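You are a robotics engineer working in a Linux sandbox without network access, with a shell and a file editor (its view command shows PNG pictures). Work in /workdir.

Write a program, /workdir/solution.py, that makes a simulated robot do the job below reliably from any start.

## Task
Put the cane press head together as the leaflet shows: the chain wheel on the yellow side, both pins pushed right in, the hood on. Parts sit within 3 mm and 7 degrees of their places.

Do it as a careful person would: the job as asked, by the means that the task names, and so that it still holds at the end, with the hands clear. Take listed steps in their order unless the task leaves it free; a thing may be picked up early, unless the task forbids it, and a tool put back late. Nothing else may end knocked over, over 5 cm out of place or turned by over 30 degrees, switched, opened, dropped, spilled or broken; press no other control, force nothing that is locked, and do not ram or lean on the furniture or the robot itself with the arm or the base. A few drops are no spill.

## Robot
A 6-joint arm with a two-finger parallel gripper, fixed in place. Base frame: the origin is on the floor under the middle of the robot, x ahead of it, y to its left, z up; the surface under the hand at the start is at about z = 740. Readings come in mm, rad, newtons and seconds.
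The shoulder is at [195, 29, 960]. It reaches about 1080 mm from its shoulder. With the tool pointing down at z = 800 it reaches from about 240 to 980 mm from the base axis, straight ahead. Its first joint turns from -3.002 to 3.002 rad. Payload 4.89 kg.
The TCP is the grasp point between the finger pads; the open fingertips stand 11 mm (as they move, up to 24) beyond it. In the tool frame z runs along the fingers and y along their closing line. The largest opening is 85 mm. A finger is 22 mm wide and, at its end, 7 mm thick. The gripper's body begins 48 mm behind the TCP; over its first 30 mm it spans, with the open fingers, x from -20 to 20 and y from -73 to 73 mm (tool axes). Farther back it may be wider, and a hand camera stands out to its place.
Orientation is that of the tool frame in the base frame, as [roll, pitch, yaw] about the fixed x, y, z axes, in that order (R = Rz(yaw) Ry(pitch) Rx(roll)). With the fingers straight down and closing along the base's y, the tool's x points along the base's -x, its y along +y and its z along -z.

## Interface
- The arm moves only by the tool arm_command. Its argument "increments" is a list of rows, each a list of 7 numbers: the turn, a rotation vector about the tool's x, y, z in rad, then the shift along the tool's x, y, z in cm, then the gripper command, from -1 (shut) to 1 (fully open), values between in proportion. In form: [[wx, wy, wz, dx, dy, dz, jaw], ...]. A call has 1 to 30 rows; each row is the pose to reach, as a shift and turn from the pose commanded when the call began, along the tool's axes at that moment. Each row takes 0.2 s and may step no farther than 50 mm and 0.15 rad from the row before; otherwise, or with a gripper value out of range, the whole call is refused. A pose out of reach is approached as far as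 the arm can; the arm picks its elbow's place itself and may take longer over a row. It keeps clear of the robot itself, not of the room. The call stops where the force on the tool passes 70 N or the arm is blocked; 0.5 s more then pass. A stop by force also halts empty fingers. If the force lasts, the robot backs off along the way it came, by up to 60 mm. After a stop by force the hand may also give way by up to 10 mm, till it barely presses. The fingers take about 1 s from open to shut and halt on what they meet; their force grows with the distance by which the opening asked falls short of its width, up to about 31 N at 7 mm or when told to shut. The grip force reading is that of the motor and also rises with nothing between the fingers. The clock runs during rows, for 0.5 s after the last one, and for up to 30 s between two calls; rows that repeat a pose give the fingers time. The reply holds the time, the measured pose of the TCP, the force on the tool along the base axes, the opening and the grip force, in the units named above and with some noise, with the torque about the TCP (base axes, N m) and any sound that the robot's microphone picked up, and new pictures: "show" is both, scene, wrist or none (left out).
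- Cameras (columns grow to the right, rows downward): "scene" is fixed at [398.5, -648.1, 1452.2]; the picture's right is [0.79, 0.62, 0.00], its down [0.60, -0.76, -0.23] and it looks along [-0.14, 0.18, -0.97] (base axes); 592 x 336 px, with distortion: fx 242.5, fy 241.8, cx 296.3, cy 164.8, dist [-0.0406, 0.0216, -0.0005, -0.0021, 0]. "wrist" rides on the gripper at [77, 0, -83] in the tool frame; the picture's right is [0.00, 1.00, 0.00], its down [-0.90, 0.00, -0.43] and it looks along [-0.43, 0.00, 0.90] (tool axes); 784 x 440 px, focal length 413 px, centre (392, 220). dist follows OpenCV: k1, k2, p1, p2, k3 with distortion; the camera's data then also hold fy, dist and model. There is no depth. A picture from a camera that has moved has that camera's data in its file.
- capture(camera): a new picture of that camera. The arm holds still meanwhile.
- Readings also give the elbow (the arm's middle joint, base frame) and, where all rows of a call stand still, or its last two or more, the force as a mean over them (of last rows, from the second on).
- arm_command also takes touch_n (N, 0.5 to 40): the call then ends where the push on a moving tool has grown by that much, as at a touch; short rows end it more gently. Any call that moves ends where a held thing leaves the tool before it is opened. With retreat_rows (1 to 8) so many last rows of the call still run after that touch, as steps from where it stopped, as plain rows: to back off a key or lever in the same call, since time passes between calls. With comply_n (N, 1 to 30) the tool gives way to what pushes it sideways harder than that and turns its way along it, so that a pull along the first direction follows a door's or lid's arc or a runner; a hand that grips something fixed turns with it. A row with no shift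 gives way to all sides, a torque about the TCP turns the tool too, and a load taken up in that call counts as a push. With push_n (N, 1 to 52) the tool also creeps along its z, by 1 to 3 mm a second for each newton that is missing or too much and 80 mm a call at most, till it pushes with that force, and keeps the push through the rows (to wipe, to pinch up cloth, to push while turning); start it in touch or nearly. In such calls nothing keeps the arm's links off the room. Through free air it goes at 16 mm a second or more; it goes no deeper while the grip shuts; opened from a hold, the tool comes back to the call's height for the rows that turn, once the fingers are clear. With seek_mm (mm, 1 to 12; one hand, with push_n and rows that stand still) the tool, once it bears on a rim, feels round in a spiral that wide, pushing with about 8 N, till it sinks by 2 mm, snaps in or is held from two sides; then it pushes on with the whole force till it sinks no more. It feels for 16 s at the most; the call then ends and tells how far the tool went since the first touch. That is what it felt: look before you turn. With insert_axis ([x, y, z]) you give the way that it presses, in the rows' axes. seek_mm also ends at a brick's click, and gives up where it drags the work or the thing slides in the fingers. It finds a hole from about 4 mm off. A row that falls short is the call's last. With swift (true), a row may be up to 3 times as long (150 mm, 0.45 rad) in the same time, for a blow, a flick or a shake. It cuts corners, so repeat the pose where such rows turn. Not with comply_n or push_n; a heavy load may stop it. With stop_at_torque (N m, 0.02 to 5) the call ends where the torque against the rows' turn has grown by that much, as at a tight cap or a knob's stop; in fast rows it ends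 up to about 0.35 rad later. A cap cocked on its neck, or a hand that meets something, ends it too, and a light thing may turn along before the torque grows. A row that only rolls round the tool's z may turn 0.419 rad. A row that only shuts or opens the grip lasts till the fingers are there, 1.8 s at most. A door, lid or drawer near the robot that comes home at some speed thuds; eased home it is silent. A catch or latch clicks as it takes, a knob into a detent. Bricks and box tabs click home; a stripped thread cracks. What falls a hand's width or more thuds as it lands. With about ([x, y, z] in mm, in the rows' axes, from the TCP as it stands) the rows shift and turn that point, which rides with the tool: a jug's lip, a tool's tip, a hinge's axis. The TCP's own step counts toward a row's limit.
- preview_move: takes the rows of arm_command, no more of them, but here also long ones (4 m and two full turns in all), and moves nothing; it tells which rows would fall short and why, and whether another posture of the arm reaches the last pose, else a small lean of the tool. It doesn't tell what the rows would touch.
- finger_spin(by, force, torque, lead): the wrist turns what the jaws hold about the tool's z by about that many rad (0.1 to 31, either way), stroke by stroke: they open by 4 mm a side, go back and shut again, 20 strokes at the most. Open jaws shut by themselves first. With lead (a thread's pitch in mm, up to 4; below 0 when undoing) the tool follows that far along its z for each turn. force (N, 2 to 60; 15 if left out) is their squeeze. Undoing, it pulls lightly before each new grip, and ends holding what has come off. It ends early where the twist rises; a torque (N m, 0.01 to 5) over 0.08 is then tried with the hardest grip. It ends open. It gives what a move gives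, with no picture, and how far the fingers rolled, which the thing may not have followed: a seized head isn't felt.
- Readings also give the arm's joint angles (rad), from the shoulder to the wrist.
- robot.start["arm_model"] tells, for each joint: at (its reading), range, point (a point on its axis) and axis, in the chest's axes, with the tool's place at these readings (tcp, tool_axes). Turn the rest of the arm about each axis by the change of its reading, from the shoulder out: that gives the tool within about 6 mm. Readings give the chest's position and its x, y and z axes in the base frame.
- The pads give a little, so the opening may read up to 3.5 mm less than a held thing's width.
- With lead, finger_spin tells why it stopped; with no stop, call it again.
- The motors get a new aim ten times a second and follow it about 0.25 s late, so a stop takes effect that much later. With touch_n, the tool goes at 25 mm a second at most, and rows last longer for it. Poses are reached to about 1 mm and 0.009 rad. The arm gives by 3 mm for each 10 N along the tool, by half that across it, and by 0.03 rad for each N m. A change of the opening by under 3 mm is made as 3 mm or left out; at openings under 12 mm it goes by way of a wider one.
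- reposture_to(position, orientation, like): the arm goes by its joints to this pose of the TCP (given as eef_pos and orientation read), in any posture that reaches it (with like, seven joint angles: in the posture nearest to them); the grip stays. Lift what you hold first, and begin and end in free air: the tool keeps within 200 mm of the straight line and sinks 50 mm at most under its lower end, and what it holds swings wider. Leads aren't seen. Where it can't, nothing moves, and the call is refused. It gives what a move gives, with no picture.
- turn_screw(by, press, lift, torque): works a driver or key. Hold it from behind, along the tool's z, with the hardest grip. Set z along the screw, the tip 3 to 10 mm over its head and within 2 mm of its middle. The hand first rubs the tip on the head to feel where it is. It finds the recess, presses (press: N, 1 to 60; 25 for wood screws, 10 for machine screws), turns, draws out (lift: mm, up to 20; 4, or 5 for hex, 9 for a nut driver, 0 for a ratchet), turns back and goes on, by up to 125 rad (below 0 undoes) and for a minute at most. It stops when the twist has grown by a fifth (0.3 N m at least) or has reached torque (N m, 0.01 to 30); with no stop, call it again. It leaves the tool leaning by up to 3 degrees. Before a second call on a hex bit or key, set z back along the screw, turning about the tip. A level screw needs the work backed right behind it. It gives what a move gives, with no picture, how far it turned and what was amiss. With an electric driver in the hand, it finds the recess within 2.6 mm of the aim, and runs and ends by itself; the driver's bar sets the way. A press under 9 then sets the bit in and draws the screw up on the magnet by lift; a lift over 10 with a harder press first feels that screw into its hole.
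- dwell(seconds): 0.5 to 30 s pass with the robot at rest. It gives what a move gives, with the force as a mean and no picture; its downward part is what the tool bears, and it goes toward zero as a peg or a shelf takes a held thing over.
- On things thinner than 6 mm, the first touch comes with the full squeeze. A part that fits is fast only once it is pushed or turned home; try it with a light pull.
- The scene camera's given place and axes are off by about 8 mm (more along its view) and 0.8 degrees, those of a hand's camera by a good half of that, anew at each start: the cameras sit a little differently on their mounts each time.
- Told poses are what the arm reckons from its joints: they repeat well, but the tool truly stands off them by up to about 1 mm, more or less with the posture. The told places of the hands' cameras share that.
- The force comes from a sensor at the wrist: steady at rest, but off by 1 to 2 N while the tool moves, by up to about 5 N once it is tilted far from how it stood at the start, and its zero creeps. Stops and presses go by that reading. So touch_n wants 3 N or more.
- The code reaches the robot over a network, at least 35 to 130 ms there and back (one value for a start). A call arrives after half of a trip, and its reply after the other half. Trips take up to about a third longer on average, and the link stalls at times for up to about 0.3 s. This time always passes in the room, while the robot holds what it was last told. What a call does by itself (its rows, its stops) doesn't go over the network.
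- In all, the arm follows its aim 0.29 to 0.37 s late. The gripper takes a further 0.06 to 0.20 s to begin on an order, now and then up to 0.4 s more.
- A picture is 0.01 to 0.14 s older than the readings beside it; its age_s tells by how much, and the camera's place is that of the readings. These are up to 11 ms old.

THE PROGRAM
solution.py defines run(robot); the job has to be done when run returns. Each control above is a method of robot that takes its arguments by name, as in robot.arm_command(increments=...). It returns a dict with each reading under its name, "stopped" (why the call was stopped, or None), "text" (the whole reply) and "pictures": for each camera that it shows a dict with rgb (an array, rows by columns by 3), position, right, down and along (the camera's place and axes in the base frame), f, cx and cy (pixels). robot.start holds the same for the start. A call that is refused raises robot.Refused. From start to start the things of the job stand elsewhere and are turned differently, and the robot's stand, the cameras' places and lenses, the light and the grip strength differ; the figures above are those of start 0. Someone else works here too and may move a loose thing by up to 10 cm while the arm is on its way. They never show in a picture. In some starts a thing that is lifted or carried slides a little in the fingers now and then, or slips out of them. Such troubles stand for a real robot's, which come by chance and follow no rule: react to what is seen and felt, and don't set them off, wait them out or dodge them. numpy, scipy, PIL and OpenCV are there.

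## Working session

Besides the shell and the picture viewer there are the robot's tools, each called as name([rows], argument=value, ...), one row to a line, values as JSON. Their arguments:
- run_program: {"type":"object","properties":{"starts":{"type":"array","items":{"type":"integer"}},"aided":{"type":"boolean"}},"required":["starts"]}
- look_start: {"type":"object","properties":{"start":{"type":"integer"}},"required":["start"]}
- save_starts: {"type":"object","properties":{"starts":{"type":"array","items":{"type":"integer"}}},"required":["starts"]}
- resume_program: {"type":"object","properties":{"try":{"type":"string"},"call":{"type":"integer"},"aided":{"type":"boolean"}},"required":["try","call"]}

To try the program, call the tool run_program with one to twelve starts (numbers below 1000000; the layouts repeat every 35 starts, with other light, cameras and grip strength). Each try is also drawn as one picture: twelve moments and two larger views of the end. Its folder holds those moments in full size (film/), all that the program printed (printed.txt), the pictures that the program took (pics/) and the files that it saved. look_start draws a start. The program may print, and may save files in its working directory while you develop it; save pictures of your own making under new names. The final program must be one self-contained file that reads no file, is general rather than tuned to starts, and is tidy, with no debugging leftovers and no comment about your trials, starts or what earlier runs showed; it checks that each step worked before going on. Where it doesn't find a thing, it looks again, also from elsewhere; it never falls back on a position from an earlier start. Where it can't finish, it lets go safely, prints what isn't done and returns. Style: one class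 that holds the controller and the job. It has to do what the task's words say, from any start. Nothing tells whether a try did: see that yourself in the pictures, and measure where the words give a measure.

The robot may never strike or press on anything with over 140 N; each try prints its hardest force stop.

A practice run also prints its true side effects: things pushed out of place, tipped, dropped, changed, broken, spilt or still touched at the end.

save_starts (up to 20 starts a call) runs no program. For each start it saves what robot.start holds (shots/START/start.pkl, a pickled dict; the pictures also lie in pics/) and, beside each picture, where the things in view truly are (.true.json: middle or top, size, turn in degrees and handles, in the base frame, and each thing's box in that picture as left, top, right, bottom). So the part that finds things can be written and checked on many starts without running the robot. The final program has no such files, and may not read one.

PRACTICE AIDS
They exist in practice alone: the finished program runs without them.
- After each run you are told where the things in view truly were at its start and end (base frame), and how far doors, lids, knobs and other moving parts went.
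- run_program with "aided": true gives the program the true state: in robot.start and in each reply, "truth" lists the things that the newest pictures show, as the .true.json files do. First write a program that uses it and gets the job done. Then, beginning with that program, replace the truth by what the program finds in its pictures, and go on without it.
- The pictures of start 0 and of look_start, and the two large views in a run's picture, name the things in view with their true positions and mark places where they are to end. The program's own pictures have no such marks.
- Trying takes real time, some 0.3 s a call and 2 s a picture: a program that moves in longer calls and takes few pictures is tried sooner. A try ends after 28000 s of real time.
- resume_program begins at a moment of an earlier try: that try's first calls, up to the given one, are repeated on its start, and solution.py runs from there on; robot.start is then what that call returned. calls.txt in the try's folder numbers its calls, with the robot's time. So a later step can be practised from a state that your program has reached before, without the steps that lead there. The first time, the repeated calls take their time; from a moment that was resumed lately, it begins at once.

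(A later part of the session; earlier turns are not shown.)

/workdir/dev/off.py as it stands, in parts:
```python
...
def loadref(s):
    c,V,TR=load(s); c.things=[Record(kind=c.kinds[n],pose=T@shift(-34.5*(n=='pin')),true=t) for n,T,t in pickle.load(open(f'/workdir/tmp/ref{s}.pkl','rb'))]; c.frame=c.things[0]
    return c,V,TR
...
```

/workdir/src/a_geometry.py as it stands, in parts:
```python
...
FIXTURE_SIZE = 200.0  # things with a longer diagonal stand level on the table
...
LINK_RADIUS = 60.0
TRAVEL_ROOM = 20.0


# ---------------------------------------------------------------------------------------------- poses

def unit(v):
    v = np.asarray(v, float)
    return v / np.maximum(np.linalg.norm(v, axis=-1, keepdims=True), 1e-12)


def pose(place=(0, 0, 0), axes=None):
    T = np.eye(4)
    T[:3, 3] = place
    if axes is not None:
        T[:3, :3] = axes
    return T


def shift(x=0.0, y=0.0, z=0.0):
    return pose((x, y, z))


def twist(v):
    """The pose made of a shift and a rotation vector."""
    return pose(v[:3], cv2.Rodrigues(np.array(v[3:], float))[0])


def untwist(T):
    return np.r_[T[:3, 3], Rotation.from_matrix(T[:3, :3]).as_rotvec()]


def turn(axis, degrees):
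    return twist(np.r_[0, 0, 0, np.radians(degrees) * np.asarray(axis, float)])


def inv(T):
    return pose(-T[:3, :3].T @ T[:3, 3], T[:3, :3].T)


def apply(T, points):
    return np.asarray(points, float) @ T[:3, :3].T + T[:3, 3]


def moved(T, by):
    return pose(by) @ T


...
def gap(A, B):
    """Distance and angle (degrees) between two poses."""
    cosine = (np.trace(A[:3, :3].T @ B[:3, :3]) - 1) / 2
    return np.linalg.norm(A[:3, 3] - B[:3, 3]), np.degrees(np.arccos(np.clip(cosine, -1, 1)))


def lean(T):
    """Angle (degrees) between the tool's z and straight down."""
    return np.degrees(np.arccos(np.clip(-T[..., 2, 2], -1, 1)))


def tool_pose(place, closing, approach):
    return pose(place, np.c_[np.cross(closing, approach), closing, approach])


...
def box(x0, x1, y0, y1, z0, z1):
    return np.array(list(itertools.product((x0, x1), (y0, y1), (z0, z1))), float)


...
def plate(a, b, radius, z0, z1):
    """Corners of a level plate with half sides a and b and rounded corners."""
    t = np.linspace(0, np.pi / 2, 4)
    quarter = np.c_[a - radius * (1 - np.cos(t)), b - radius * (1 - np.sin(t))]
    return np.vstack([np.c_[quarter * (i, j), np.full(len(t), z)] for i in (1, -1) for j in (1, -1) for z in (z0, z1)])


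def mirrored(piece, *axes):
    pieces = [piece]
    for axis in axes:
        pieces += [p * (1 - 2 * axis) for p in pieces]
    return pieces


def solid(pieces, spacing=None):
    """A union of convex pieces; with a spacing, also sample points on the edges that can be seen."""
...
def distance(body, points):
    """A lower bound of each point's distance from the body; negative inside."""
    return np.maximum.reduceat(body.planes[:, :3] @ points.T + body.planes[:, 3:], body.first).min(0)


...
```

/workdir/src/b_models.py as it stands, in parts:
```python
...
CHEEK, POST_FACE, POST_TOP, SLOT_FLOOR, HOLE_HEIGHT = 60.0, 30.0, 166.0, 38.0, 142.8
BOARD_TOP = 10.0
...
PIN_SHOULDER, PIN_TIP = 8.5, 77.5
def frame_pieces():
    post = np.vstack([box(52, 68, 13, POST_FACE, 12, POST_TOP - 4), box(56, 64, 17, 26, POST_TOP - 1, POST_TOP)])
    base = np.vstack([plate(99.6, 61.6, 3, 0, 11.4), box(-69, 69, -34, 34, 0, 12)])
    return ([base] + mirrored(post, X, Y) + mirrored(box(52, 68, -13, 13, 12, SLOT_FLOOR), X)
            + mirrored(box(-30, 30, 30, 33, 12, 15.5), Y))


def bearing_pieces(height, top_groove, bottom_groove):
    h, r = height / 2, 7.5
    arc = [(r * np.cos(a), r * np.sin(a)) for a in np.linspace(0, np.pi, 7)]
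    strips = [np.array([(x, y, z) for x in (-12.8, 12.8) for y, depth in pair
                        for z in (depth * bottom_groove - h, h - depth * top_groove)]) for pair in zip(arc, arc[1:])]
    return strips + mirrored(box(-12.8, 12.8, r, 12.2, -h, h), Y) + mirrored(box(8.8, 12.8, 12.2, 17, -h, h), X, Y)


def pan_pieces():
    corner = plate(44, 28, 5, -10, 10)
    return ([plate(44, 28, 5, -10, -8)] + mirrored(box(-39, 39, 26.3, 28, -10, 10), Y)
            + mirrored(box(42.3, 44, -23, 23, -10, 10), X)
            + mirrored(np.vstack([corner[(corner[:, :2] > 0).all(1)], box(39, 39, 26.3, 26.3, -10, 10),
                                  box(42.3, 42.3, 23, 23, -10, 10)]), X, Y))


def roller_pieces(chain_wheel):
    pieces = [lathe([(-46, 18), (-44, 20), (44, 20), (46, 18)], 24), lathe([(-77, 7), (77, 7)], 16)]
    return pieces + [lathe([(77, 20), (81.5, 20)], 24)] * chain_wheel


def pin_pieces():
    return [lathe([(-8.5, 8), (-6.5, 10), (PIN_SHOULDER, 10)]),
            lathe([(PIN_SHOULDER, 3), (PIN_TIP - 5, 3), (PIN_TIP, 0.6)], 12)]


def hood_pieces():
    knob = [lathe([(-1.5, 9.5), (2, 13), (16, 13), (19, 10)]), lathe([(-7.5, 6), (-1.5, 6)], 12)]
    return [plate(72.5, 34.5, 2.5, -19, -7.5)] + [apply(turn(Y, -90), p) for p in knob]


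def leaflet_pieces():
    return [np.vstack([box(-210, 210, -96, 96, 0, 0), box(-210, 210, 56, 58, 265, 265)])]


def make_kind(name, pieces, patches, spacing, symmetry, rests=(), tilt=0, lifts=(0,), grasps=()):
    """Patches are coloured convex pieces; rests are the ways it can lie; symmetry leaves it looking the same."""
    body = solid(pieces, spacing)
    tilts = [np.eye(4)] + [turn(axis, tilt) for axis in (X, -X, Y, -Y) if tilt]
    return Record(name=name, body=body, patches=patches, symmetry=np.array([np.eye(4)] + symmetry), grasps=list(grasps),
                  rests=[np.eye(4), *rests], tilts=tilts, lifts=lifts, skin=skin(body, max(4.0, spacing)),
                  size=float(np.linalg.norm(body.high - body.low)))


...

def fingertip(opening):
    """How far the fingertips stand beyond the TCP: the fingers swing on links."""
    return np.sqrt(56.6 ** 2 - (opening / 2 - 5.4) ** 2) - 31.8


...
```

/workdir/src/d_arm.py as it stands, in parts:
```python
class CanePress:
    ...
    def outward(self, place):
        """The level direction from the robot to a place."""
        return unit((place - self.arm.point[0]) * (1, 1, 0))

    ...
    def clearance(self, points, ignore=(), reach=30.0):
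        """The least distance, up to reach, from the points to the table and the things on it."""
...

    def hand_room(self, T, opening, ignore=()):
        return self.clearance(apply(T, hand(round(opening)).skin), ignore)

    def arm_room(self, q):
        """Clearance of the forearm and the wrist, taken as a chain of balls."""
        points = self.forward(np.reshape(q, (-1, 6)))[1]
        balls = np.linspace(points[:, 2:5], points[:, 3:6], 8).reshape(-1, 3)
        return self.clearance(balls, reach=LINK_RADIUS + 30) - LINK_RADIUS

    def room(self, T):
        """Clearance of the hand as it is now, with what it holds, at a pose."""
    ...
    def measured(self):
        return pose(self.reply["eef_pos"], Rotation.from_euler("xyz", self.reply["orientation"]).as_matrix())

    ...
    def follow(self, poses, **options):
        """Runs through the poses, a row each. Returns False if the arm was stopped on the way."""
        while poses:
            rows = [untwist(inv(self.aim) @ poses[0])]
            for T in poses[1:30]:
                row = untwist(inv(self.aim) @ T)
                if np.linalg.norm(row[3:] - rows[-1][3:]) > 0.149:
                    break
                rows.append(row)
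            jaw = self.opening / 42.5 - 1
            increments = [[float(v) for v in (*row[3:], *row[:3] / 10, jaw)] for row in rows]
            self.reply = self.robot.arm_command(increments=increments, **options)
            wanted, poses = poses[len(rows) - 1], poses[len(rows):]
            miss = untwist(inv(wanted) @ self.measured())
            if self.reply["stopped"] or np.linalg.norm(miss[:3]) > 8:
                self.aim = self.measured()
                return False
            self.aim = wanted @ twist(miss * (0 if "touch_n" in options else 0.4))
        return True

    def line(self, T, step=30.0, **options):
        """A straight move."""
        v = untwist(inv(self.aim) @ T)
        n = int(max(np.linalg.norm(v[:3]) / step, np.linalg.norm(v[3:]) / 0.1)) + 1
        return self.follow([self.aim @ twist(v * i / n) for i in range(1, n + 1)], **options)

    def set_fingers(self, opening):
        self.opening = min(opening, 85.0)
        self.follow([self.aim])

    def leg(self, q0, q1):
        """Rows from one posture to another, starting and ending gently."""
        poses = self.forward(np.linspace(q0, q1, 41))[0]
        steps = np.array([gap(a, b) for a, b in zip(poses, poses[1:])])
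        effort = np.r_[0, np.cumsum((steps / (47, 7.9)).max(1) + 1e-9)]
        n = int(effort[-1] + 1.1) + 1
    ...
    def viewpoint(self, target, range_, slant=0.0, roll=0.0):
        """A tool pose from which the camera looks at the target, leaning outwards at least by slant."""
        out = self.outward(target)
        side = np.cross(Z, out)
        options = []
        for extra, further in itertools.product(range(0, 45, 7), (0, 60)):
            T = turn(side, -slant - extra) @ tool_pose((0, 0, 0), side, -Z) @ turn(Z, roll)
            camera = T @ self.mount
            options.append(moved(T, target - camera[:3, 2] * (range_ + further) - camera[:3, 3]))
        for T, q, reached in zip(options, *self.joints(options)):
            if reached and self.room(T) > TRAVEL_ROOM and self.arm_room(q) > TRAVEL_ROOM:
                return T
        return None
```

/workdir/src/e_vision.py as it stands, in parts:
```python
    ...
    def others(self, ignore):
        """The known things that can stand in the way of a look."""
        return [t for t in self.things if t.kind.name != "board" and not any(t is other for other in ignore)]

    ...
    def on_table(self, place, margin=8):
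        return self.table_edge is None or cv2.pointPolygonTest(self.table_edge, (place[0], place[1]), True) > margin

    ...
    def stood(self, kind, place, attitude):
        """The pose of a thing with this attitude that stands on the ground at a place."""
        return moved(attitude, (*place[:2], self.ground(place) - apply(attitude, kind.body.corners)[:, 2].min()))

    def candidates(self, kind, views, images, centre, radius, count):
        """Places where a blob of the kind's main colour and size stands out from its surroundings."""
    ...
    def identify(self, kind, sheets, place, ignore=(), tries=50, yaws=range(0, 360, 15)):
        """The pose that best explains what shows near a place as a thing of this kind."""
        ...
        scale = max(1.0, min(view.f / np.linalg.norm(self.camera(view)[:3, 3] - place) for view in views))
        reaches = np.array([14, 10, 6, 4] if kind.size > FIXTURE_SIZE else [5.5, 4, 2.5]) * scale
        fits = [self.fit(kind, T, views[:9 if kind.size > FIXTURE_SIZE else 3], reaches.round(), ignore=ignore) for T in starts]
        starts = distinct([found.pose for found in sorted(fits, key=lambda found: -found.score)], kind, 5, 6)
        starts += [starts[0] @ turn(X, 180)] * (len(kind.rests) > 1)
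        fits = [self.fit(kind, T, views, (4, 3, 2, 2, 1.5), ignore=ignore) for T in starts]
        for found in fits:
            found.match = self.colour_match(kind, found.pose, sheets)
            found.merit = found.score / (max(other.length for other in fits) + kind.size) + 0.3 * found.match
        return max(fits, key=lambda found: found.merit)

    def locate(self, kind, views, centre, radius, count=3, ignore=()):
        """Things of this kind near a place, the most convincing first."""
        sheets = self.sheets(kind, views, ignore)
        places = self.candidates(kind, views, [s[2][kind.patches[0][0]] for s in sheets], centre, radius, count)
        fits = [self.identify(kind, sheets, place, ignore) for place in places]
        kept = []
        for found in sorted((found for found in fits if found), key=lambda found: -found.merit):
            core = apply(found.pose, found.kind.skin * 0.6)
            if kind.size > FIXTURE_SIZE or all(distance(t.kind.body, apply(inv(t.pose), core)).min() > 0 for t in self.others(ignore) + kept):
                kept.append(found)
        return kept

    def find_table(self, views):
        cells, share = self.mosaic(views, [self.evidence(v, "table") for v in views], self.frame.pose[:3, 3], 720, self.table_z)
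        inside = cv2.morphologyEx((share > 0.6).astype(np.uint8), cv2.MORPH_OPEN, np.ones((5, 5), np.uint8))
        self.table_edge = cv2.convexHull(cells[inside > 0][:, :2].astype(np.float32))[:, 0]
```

```bash
cd /workdir && python - <<'E'
s=open('src/b_models.py').read()
i=s.index("def make_kind("); j=s.index("def fingertip(")
hand=s[j:]
s=s[:i]+hand+'''

def grips(tip, closing, down, width, leans=(0,), cost=0.0, sides=(1, -1)):
    """Grips with the fingertips' middle at a point of the part, leaning about the closing line."""
    approaches = [apply(turn(closing, angle), down) for angle in leans]
    return [Record(pose=tool_pose(tip - approach * fingertip(width), closing * side, approach), width=width, cost=cost)
            for approach in approaches for side in sides]


def bearing_grips(height):
    half, found = np.array([12.8, 17, height / 2]), []
    for end, (overlap, cost) in itertools.product((Z, -Z), ((12, 0), (8.5, 0.5))):
        found += grips(end * (half[2] - overlap), X, -end, 25.6, (0, 8, -8, 16, -16, 25, -25, 35, -35), cost)
    for closing, angle, margin in itertools.product((X, Y), range(0, 360, 15), (3.5, 7)):
        approach = apply(turn(closing, angle), -Z)
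        spare = half - margin - 11 * np.abs(np.cross(closing, approach))
        depth = min(4, *(spare[k] / abs(approach[k]) for k in range(3) if abs(approach[k]) > 0.3))
        found += grips(approach * depth, closing, approach, 2 * half @ closing, cost=1 + max(0, -depth) / 4)
    return found


def pan_grips():
    leans, found = (0, 10, -10, 20, -20, 30, -30, 40, -40), []
    for x, (z, cost) in itertools.product((0, 8, -8, 11, -11, 25, -25), ((-2, 0), (2, 0.6))):
        found += grips(np.array([x, 0, z]), Y, -Z, 56, leans if abs(x) in (0, 25) else (0, 4, -4), cost + abs(x) / 50)
    for wall in (43.2 * X, -43.2 * X, 27.2 * Y, -27.2 * Y):
        found += grips(wall + Z, unit(wall), -Z, 1.7, leans, 3)
    return found


def roller_grips():
    found = []
    for spin, x, (depth, cost) in itertools.product(range(-40, 41, 5), (0, 9, -9, 11, -11), ((12, 0), (8, 0.5), (5, 1.2))):
        across, down = apply(turn(X, spin), [Y, -Z])
        found += grips(x * X + depth * down, across, down, 40, cost=cost + abs(x) / 30, sides=np.sign([-x]) if x else (1, -1))
    return found


def pin_grips():
    found = []
    for spin, (depth, cost) in itertools.product((0, 15, -15, 30, -30), ((9, 0), (5.5, 0.6))):
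        across, down = apply(turn(X, spin), [Y, -Z])
        for angle in (0, -12, -24, -36, 15):
            approach = apply(turn(across, angle), down)
            tip = approach * depth + X * (PIN_SHOULDER - 1 - 11 * np.cos(np.radians(angle)) - depth * max(0, approach[0]))
            found += grips(tip, across, approach, 20, cost=cost + (angle > 0), sides=(1,))
    return found


def hood_grips():
    return [grip for yaw, angle in itertools.product(range(0, 180, 30), (0, 12, -12, 24, -24, 36, -36))
            for grip in grips(Z * (11 * np.sin(np.radians(abs(angle))) - 2), apply(turn(Z, yaw), X), -Z, 26, (angle,),
                              np.sin(np.radians(yaw)) / 2)]


def make_kind(name, pieces, patches, spacing, symmetry=(), **traits):
    """A kind of thing.

    patches: convex pieces and their colours; symmetry: turns that leave it the same; rests and tilts: how it
    may lie; lifts: how high a stand may hold it; spins: whether it is round about x; slide: how far it may
    run down its guides when let go.
    """
    body = solid(pieces, spacing)
    kind = Record(name=name, body=body, patches=patches, symmetry=np.array([np.eye(4), *symmetry]), grips=[],
                  skin=skin(body, max(4.0, spacing)), size=float(np.linalg.norm(body.high - body.low)),
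                  rests=[np.eye(4)], tilts=[np.eye(4)], lifts=(0,), spins=False, slide=0, stand=None)
    vars(kind).update(traits)
    return kind


def tilts(degrees):
    return [np.eye(4)] + [turn(axis, degrees) for axis in (X, -X, Y, -Y)]


def bearing_kind(name, colour, height, top_groove, bottom_groove):
    symmetry = [turn(Z, 180)] + [turn(X, 180), turn(Y, 180)] * (top_groove == bottom_groove)
    patch = box(-12.3, 12.3, -16, 16, 0.5 - height / 2, height / 2 - 0.5)
    return make_kind(name, bearing_pieces(height, top_groove, bottom_groove), [(colour, patch)], 2.5, symmetry,
                     rests=[np.eye(4), turn(X, 90), turn(Y, 90), turn(X, 180)], tilts=tilts(22),
                     grips=bearing_grips(height), slide=60)


def make_kinds():
    half = [turn(Z, 180)]
    frame, drive, pin, hood, leaflet = frame_pieces(), roller_pieces(True), pin_pieces(), hood_pieces(), leaflet_pieces()
    posts = [("yellow" if post[0, 0] > 0 else "green", post) for post in frame[1:5]]
    board = box(-130, 130, -150, 150, 0, BOARD_TOP)
    steel = [("pale", piece) for piece in drive[:2]]
    roller_stand = make_kind("stand", mirrored(box(52, 68, -16, 16, -28, 0), X), [], 8)
    pin_stand = make_kind("stand", [box(11.5, 21, -10, 10, -19, 1), box(61, 72, -10, 10, -19, 1)], [], 8)
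    roller = dict(lifts=(0, 8), spins=True, grips=roller_grips(), stand=roller_stand)
    kinds = [make_kind("frame", frame, [("green", frame[0])] + posts, 5),
             make_kind("leaflet", leaflet, [("paper", leaflet[0])], 14),
             make_kind("board", [board], [("wood", board)], 12, half),
             make_kind("hood", hood, [("pale", plate(72.5, 34.5, 2.5, -8, -7.5)), ("dark", hood[1])], 4, half,
                       tilts=tilts(10), grips=hood_grips()),
             make_kind("drive roller", drive, steel + [("dark", drive[2])], 4, **roller),
             make_kind("plain roller", drive[:2], steel, 4, half, **roller),
             make_kind("pan", pan_pieces(), [("pale", plate(44, 28, 5, 9, 10))], 4, half, tilts=tilts(11), grips=pan_grips()),
             make_kind("pin", pin, [("red", pin[0]), ("pale", pin[1])], 3, tilts=[np.eye(4), turn(Y, 6)], lifts=(0, 9),
                       spins=True, grips=pin_grips(), stand=pin_stand),
             bearing_kind("nylon bearing", "pale", 42, 1, 1),
             bearing_kind("cap bearing", "dark", 36, 0, 1),
             bearing_kind("bronze bearing", "bronze", 22, 1, 0)]
    return {kind.name: kind for kind in kinds}


def leaflet_steps():
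    """The parts in the leaflet's order, each with its seat in the frame and the way in which it goes in."""
    def one(name, height):
        return [Record(name=name, seat=shift(z=height), way=-Z)]

    def pair(name, height):
        return [Record(name=name, seat=shift(x, 0, height), way=-Z) for x in (CHEEK, -CHEEK)]

    pins = [Record(name="pin", seat=shift(x, -POST_FACE - PIN_SHOULDER, HOLE_HEIGHT) @ turn(Z, 90), way=Y)
            for x in (CHEEK, -CHEEK)]
    return (one("pan", 22) + pair("bronze bearing", 49) + one("drive roller", 59.7) + pair("nylon bearing", 81)
            + one("plain roller", 101.7) + pair("cap bearing", 120) + pins + one("hood", 177))
'''
open('src/b_models.py','w').write(s)

s=open('src/d_arm.py').read()
i=s.index("    def hand_room"); j=s.index("    def arm_room")
s=s[:i]+'''    def hand_room(self, T, opening, ignore=()):
        """Clearance of the hand at a pose. Small things are also tried against the fingers, point by point."""
        body = hand(round(opening))
        least = self.clearance(apply(T, body.skin), ignore, 12.0)
        for thing in self.others(ignore):
            if 0 < least and thing is not self.held and gap(thing.pose, T)[0] < 70 + thing.kind.size / 2 < 170:
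                least = min(least, distance(body, apply(inv(T) @ thing.pose, thing.kind.skin)).min())
        return least

'''+s[j:]
s=s.replace('''            miss = untwist(inv(wanted) @ self.measured())
            if self.reply["stopped"] or np.linalg.norm(miss[:3]) > 8:
                self.aim = self.measured()
                return False
            self.aim = wanted @ twist(miss * (0 if "touch_n" in options else 0.4))
        return True
''','''            miss = untwist(inv(wanted) @ self.measured())
            arrived = not self.reply["stopped"] and np.linalg.norm(miss[:3]) < 8
            trust = 0 if options else 0.4 if np.linalg.norm(miss[:3]) < 1.3 else 0.9
            self.aim = wanted @ twist(miss * trust) if arrived else self.measured()
            if self.held and self.opening == 0:
                self.mind_grip()
            if not arrived:
                return False
        return True

    def mind_grip(self):
        """Keeps the held part's pose up to date, and notices when it has left the fingers."""
        self.held.pose = self.measured() @ self.held.in_hand
        if self.reply["opening"] < self.held.width - 6 or (self.reply["stopped"] and self.reply["opening"] < 1):
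            name = self.held.kind.name
            self.forget(self.held)
            self.held = None
            raise RuntimeError(f"the {name} slipped out of the fingers")

    def forget(self, thing):
        self.things = [other for other in self.things if other is not thing]
''')
s=s.replace('''    def set_fingers(''','''    def creep(self, T, touch, slow_start=0.0, slow_end=0.0):
        """A straight move that ends at a touch, slowest over its first and last stretches (mm)."""
        v = untwist(inv(self.aim) @ T)
        length, done, poses = max(np.linalg.norm(v[:3]), 0.1), 0.0, []
        while done < length:
            slow = done < slow_start or done > length - slow_end - 0.01
            done = min(length, done + 1.4 if slow else min(done + 12, length - slow_end))
            poses.append(self.aim @ twist(v * done / length))
        return self.follow(poses, touch_n=touch)

    def set_fingers(''')
s=s.replace('''            if reached and self.room(T) > TRAVEL_ROOM and self.arm_room(q) > TRAVEL_ROOM:
                return T''','''            if reached and self.room(T) > TRAVEL_ROOM and self.arm_room(q) > TRAVEL_ROOM:
                return T''')
open('src/d_arm.py','w').write(s)

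s=open('src/e_vision.py').read()
s=s.replace("found.score / (max(other.length for other in fits) + kind.size)","found.score / (max(other.length for other in fits) + 3 * kind.size * scale)")
i=s.index("    def locate("); j=s.index("    def find_table")
s=s[:i]+'''    def locate(self, kind, views, centre, radius, wanted=1, ignore=(), tries=30):
        """Up to so many things of this kind near a place, the most convincing first."""
        sheets, fits = self.sheets(kind, views, ignore), []
        for place in self.candidates(kind, views, [s[2][kind.patches[0][0]] for s in sheets], centre, radius, wanted + 3):
            found = self.identify(kind, sheets, place, ignore, tries)
            if found and found.merit > FAINT and not self.overlaps(found, self.others(ignore)):
                rivals = [other for other in fits if self.overlaps(found, [other])]
                if all(found.merit > other.merit for other in rivals):
                    fits = [other for other in fits if not any(other is rival for rival in rivals)] + [found]
            if sum(found.merit > CONVINCING for found in fits) >= wanted:
                break
        return sorted(fits, key=lambda found: -found.merit)[:wanted]

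    @staticmethod
    def overlaps(thing, others):
        core = apply(thing.pose, thing.kind.skin * 0.6)
        return any(distance(other.kind.body, apply(inv(other.pose), core)).min() < 0 for other in others
                   if other.kind.name != "stand" and (thing.kind.name != "board" or other.kind.name == "board"))

'''+s[j:]
open('src/e_vision.py','w').write(s)
s=open('src/a_geometry.py').read()
s=s.replace("TRAVEL_ROOM = 20.0\n","TRAVEL_ROOM = 20.0\nWORK_ROOM = 2.0\nBACK_OFF = 45.0\nFAINT, CONVINCING = 0.15, 0.4  # merits of a fit\n")
open('src/a_geometry.py','w').write(s)
E
cat > src/f_plan.py <<'E'

    # -------------------------------------------------------------------------------------- planning

    def reachable(self, paths):
        """For each list of tool poses: whether the arm reaches them all, and its joints at the first."""
        paths = np.array(paths).reshape(len(paths), -1, 4, 4)
        q, reached = self.joints(paths)
        return reached.reshape(len(paths), -1).all(1), q[::paths.shape[1]]

    @staticmethod
    def cramp(room):
        return max(0.0, 7 - room) ** 2 / 12

    def grip_option(self, thing, T, grip, q):
        """How wide to open for a grip at a tool pose, and what it costs; None if there is no room for it."""
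        if self.arm_room(q) < 10:
            return None
        closed = min(self.hand_room(S, grip.width, [thing]) for S in (T, moved(T, 15 * Z), moved(T, 30 * Z)))
        options = []
        for extra, cost in ((16, 0.0), (9, 0.8)) if closed > WORK_ROOM else ():
            opening = max(grip.width + extra, 13)
            room = min(closed, *(self.hand_room(T @ shift(z=-back), opening, [thing]) for back in (0, 15, 30, BACK_OFF)))
            if room > WORK_ROOM:
                cost += grip.cost + self.cramp(room) + lean(T) / 30 + abs(q[5] - q[0]) / 8
                options.append(Record(grip=grip, opening=opening, cost=cost))
            if room > 6:
                break
        return min(options, key=lambda option: option.cost, default=None)

    @staticmethod
    def visit(T):
        return [T, T @ shift(z=-BACK_OFF), moved(T, 30 * Z)]

    def ways_to_pick(self, thing):
        """The grips that the hand can take on a thing where it lies, the best first."""
        grips_ = [grip for grip in thing.kind.grips if lean(thing.pose @ grip.pose) < 62]
        reached, q = self.reachable([self.visit(thing.pose @ grip.pose) for grip in grips_])
        options = [self.grip_option(thing, thing.pose @ grip.pose, grip, joints)
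                   for grip, ok, joints in zip(grips_, reached, q) if ok]
        return sorted(filter(None, options), key=lambda option: option.cost)

    def run_in(self, kind, step):
        """How far out of its seat a part is clear of the frame."""
        corners = apply(step.seat, kind.body.corners)
        return (POST_TOP - corners[:, 2].min() if step.way[2] else corners[:, 1].max() + POST_FACE) + 9

    def seat_option(self, thing, step, T, width, least_room=WORK_ROOM):
        """How far short of the seated tool pose T the hand has to let go, and what that costs; None if it can't."""
        out = -self.frame.pose[:3, :3] @ step.way
        run_in, last = self.run_in(thing.kind, step), 12.0
        reached, q = self.reachable([[moved(T, out * d) for d in (0, run_in / 2, run_in + 10)]])
        if not reached[0] or self.arm_room(q[0]) < 10:
            return None
        rooms, short = [], run_in
        while short > 0:
            lower = max(0, short - max(1.5, min(last - 2, 8)))
            last = min(self.hand_room(moved(T, out * lower), w, [thing]) for w in (width, width + 9))
            if last < (3.5 if thing.kind.slide else least_room):
                break
            rooms, short = rooms + [last], lower
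        if short > thing.kind.slide or run_in - short < 35:
            return None
        room = min(rooms) if not short else np.percentile(rooms, 40)
        return Record(short=short, cost=self.cramp(room) + short / 25 + lean(T) / 15 + abs(q[0, 5] - q[0, 0]) / 8)

    def plan_direct(self, thing, step, picks):
        """The best way from where the part lies straight into its seat, or None."""
        spins = [turn(X, angle) for angle in range(-40, 41, 5)] if thing.kind.spins else [np.eye(4)]
        seats = [step.seat @ S @ spin for S in thing.kind.symmetry for spin in spins]
        pairs = [(pick.cost + lean(seat @ pick.grip.pose) / 15, pick, seat) for pick in picks for seat in seats
                 if lean(seat @ pick.grip.pose) < 37]
        best = None
        for least, pick, seat in sorted(pairs, key=lambda pair: pair[0])[:250]:
            if best and least > best.cost - 0.3 - best.short / 25:
                break
            option = self.seat_option(thing, step, self.frame.pose @ seat @ pick.grip.pose, pick.grip.width)
            if option and (best is None or pick.cost + option.cost < best.cost):
                best = Record(pick=pick, seat=seat, cost=pick.cost + option.cost, short=option.short)
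        return best

    def free_spots(self, thing):
        """Level places within easy reach where a part can be put down, the roomiest first."""
        grid = np.mgrid[-520:521:20, -320:201:20, 0:1].reshape(3, -1).T
        places = np.array([p for p in apply(self.frame.pose, grid)
                           if self.on_table(p, 30 + thing.kind.size / 2) and 420 < np.linalg.norm(p[:2]) < 850])
        room = np.full(len(places), 130.0)
        for other in self.things:
            if other is not thing:
                near = np.min([np.linalg.norm((places - p)[:, :2], axis=1) for p in apply(other.pose, other.kind.skin[::3])], axis=0)
                if other.kind.name == "board":
                    local = np.abs(apply(inv(other.pose), places)[:, :2]) - other.kind.body.high[:2]
                    near = np.where(np.abs(local.max(1)) > thing.kind.size / 2 + 12, 130, 0)
                room = np.minimum(room, near * (0.7 if other.kind.size > FIXTURE_SIZE and other.kind.name != "board" else 1))
        spots = []
        for k in np.argsort(np.linalg.norm(places - thing.pose[:3, 3], axis=1) / 25 - room):
            if room[k] > thing.kind.size / 2 + 12 and len(spots) < 5 and all(np.linalg.norm(places[k] - s) > 70 for s in spots):
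                spots.append(places[k])
        return spots

    def plan_rest(self, thing, picks):
        """A pick and a free spot that leave the part as upright as can be, its top or its side to the robot."""
        kind = thing.kind
        spins = [turn(X, angle) for angle in (0, 20, -20)] if kind.spins else [np.eye(4)]
        tail = kind.tilts[-1] if kind.name == "pin" else np.eye(4)
        rests = [tail @ rest @ S @ spin for rest in kind.rests for S in kind.symmetry for spin in spins]
        options = []
        for rank, spot in enumerate(self.free_spots(thing)):
            out = self.outward(spot)
            for rest, yaw in itertools.product(rests, range(0, 360, 30)):
                P = self.stood(kind, spot, turn(Z, yaw) @ rest)
                top = max((P @ kind.symmetry)[:, :3, 2], key=lambda axis: axis[2] - 0.1 * axis @ out)
                upset = 0 if kind.spins else round(1 - top[2])
                awkward = 1 + top @ out if upset == 1 else abs(P[:3, 0] @ out) / 2
                options += [(20 * upset + 2 * awkward + rank / 2 + pick.cost + lean(P @ pick.grip.pose) / 30, pick, P)
                            for pick in picks[:40] if lean(P @ pick.grip.pose) < 62]
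        options = sorted(options, key=lambda option: option[0])
        for start in range(0, len(options), 100):
            batch = options[start:start + 100]
            reached, q = self.reachable([self.visit(P @ pick.grip.pose) for _, pick, P in batch])
            for (_, pick, P), ok, joints in zip(batch, reached, q):
                option = ok and self.grip_option(thing, P @ pick.grip.pose, pick.grip, joints)
                if option:
                    return Record(pick=pick, rest=P, opening=option.opening)
        return None
E
cat > tmp/p1.py <<'E'
sys_path=__import__('sys').path.insert(0,'/workdir/dev')
from off import *
def upright_spin(T):
    return tool_pose(T[:3,3],unit(np.cross(Z,T[:3,0])),np.cross(T[:3,0],unit(np.cross(Z,T[:3,0]))))
for s in map(int,sys.argv[1:]):
    c,V,TR=loadref(s); c.find_table(V[1:]); out=[]
    for t in list(c.things):
        if t.kind.spins: t.pose=upright_spin(t.pose); c.things.append(Record(kind=t.kind.stand,pose=t.pose))
        t.seat=None
    t00=time.time()
    for step in leaflet_steps():
        L=[t for t in c.things if t.kind.name==step.name and getattr(t,'seat',None) is None]
        if not L: out.append(step.name+' unseen'); continue
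        t=L[0]; txt=step.name[:3]
        for k in range(4):
            picks=c.ways_to_pick(t); p=picks and c.plan_direct(t,step,picks)
            if p: txt+=' %.1f(%d/%d%s)'%(p.cost,lean(t.pose@p.pick.grip.pose),lean(p.seat@p.pick.grip.pose),' d%d'%p.short if p.short else ''); break
            r=picks and c.plan_rest(t,picks)
            if not r: txt+=' FAIL(%d picks r=%d)'%(len(picks),np.linalg.norm(t.pose[:2,3]-c.arm.point[0,:2])); break
            txt+=' [R %.1f %d/%d]'%(r.pick.cost,lean(t.pose@r.pick.grip.pose),lean(r.rest@r.pick.grip.pose)); t.pose=r.rest
            if t.kind.spins: t.pose=upright_spin(t.pose)
        t.seat=step.seat; t.pose=c.frame.pose@step.seat; out.append(txt)
    print(s,'|'.join(out),round(time.time()-t00),flush=True)
E
export OMP_NUM_THREADS=1 OPENBLAS_NUM_THREADS=1 && time (python tmp/p1.py 3 4 9 13 15 21 > tmp/o1.txt 2>&1 & python tmp/p1.py 24 25 27 28 30 34 > tmp/o2.txt 2>&1; wait); cat tmp/o1.txt tmp/o2.txt
```

```text
Still running in the background as job /tmp/bash_jobs.1000/195202894e80 (pid 2945).
```

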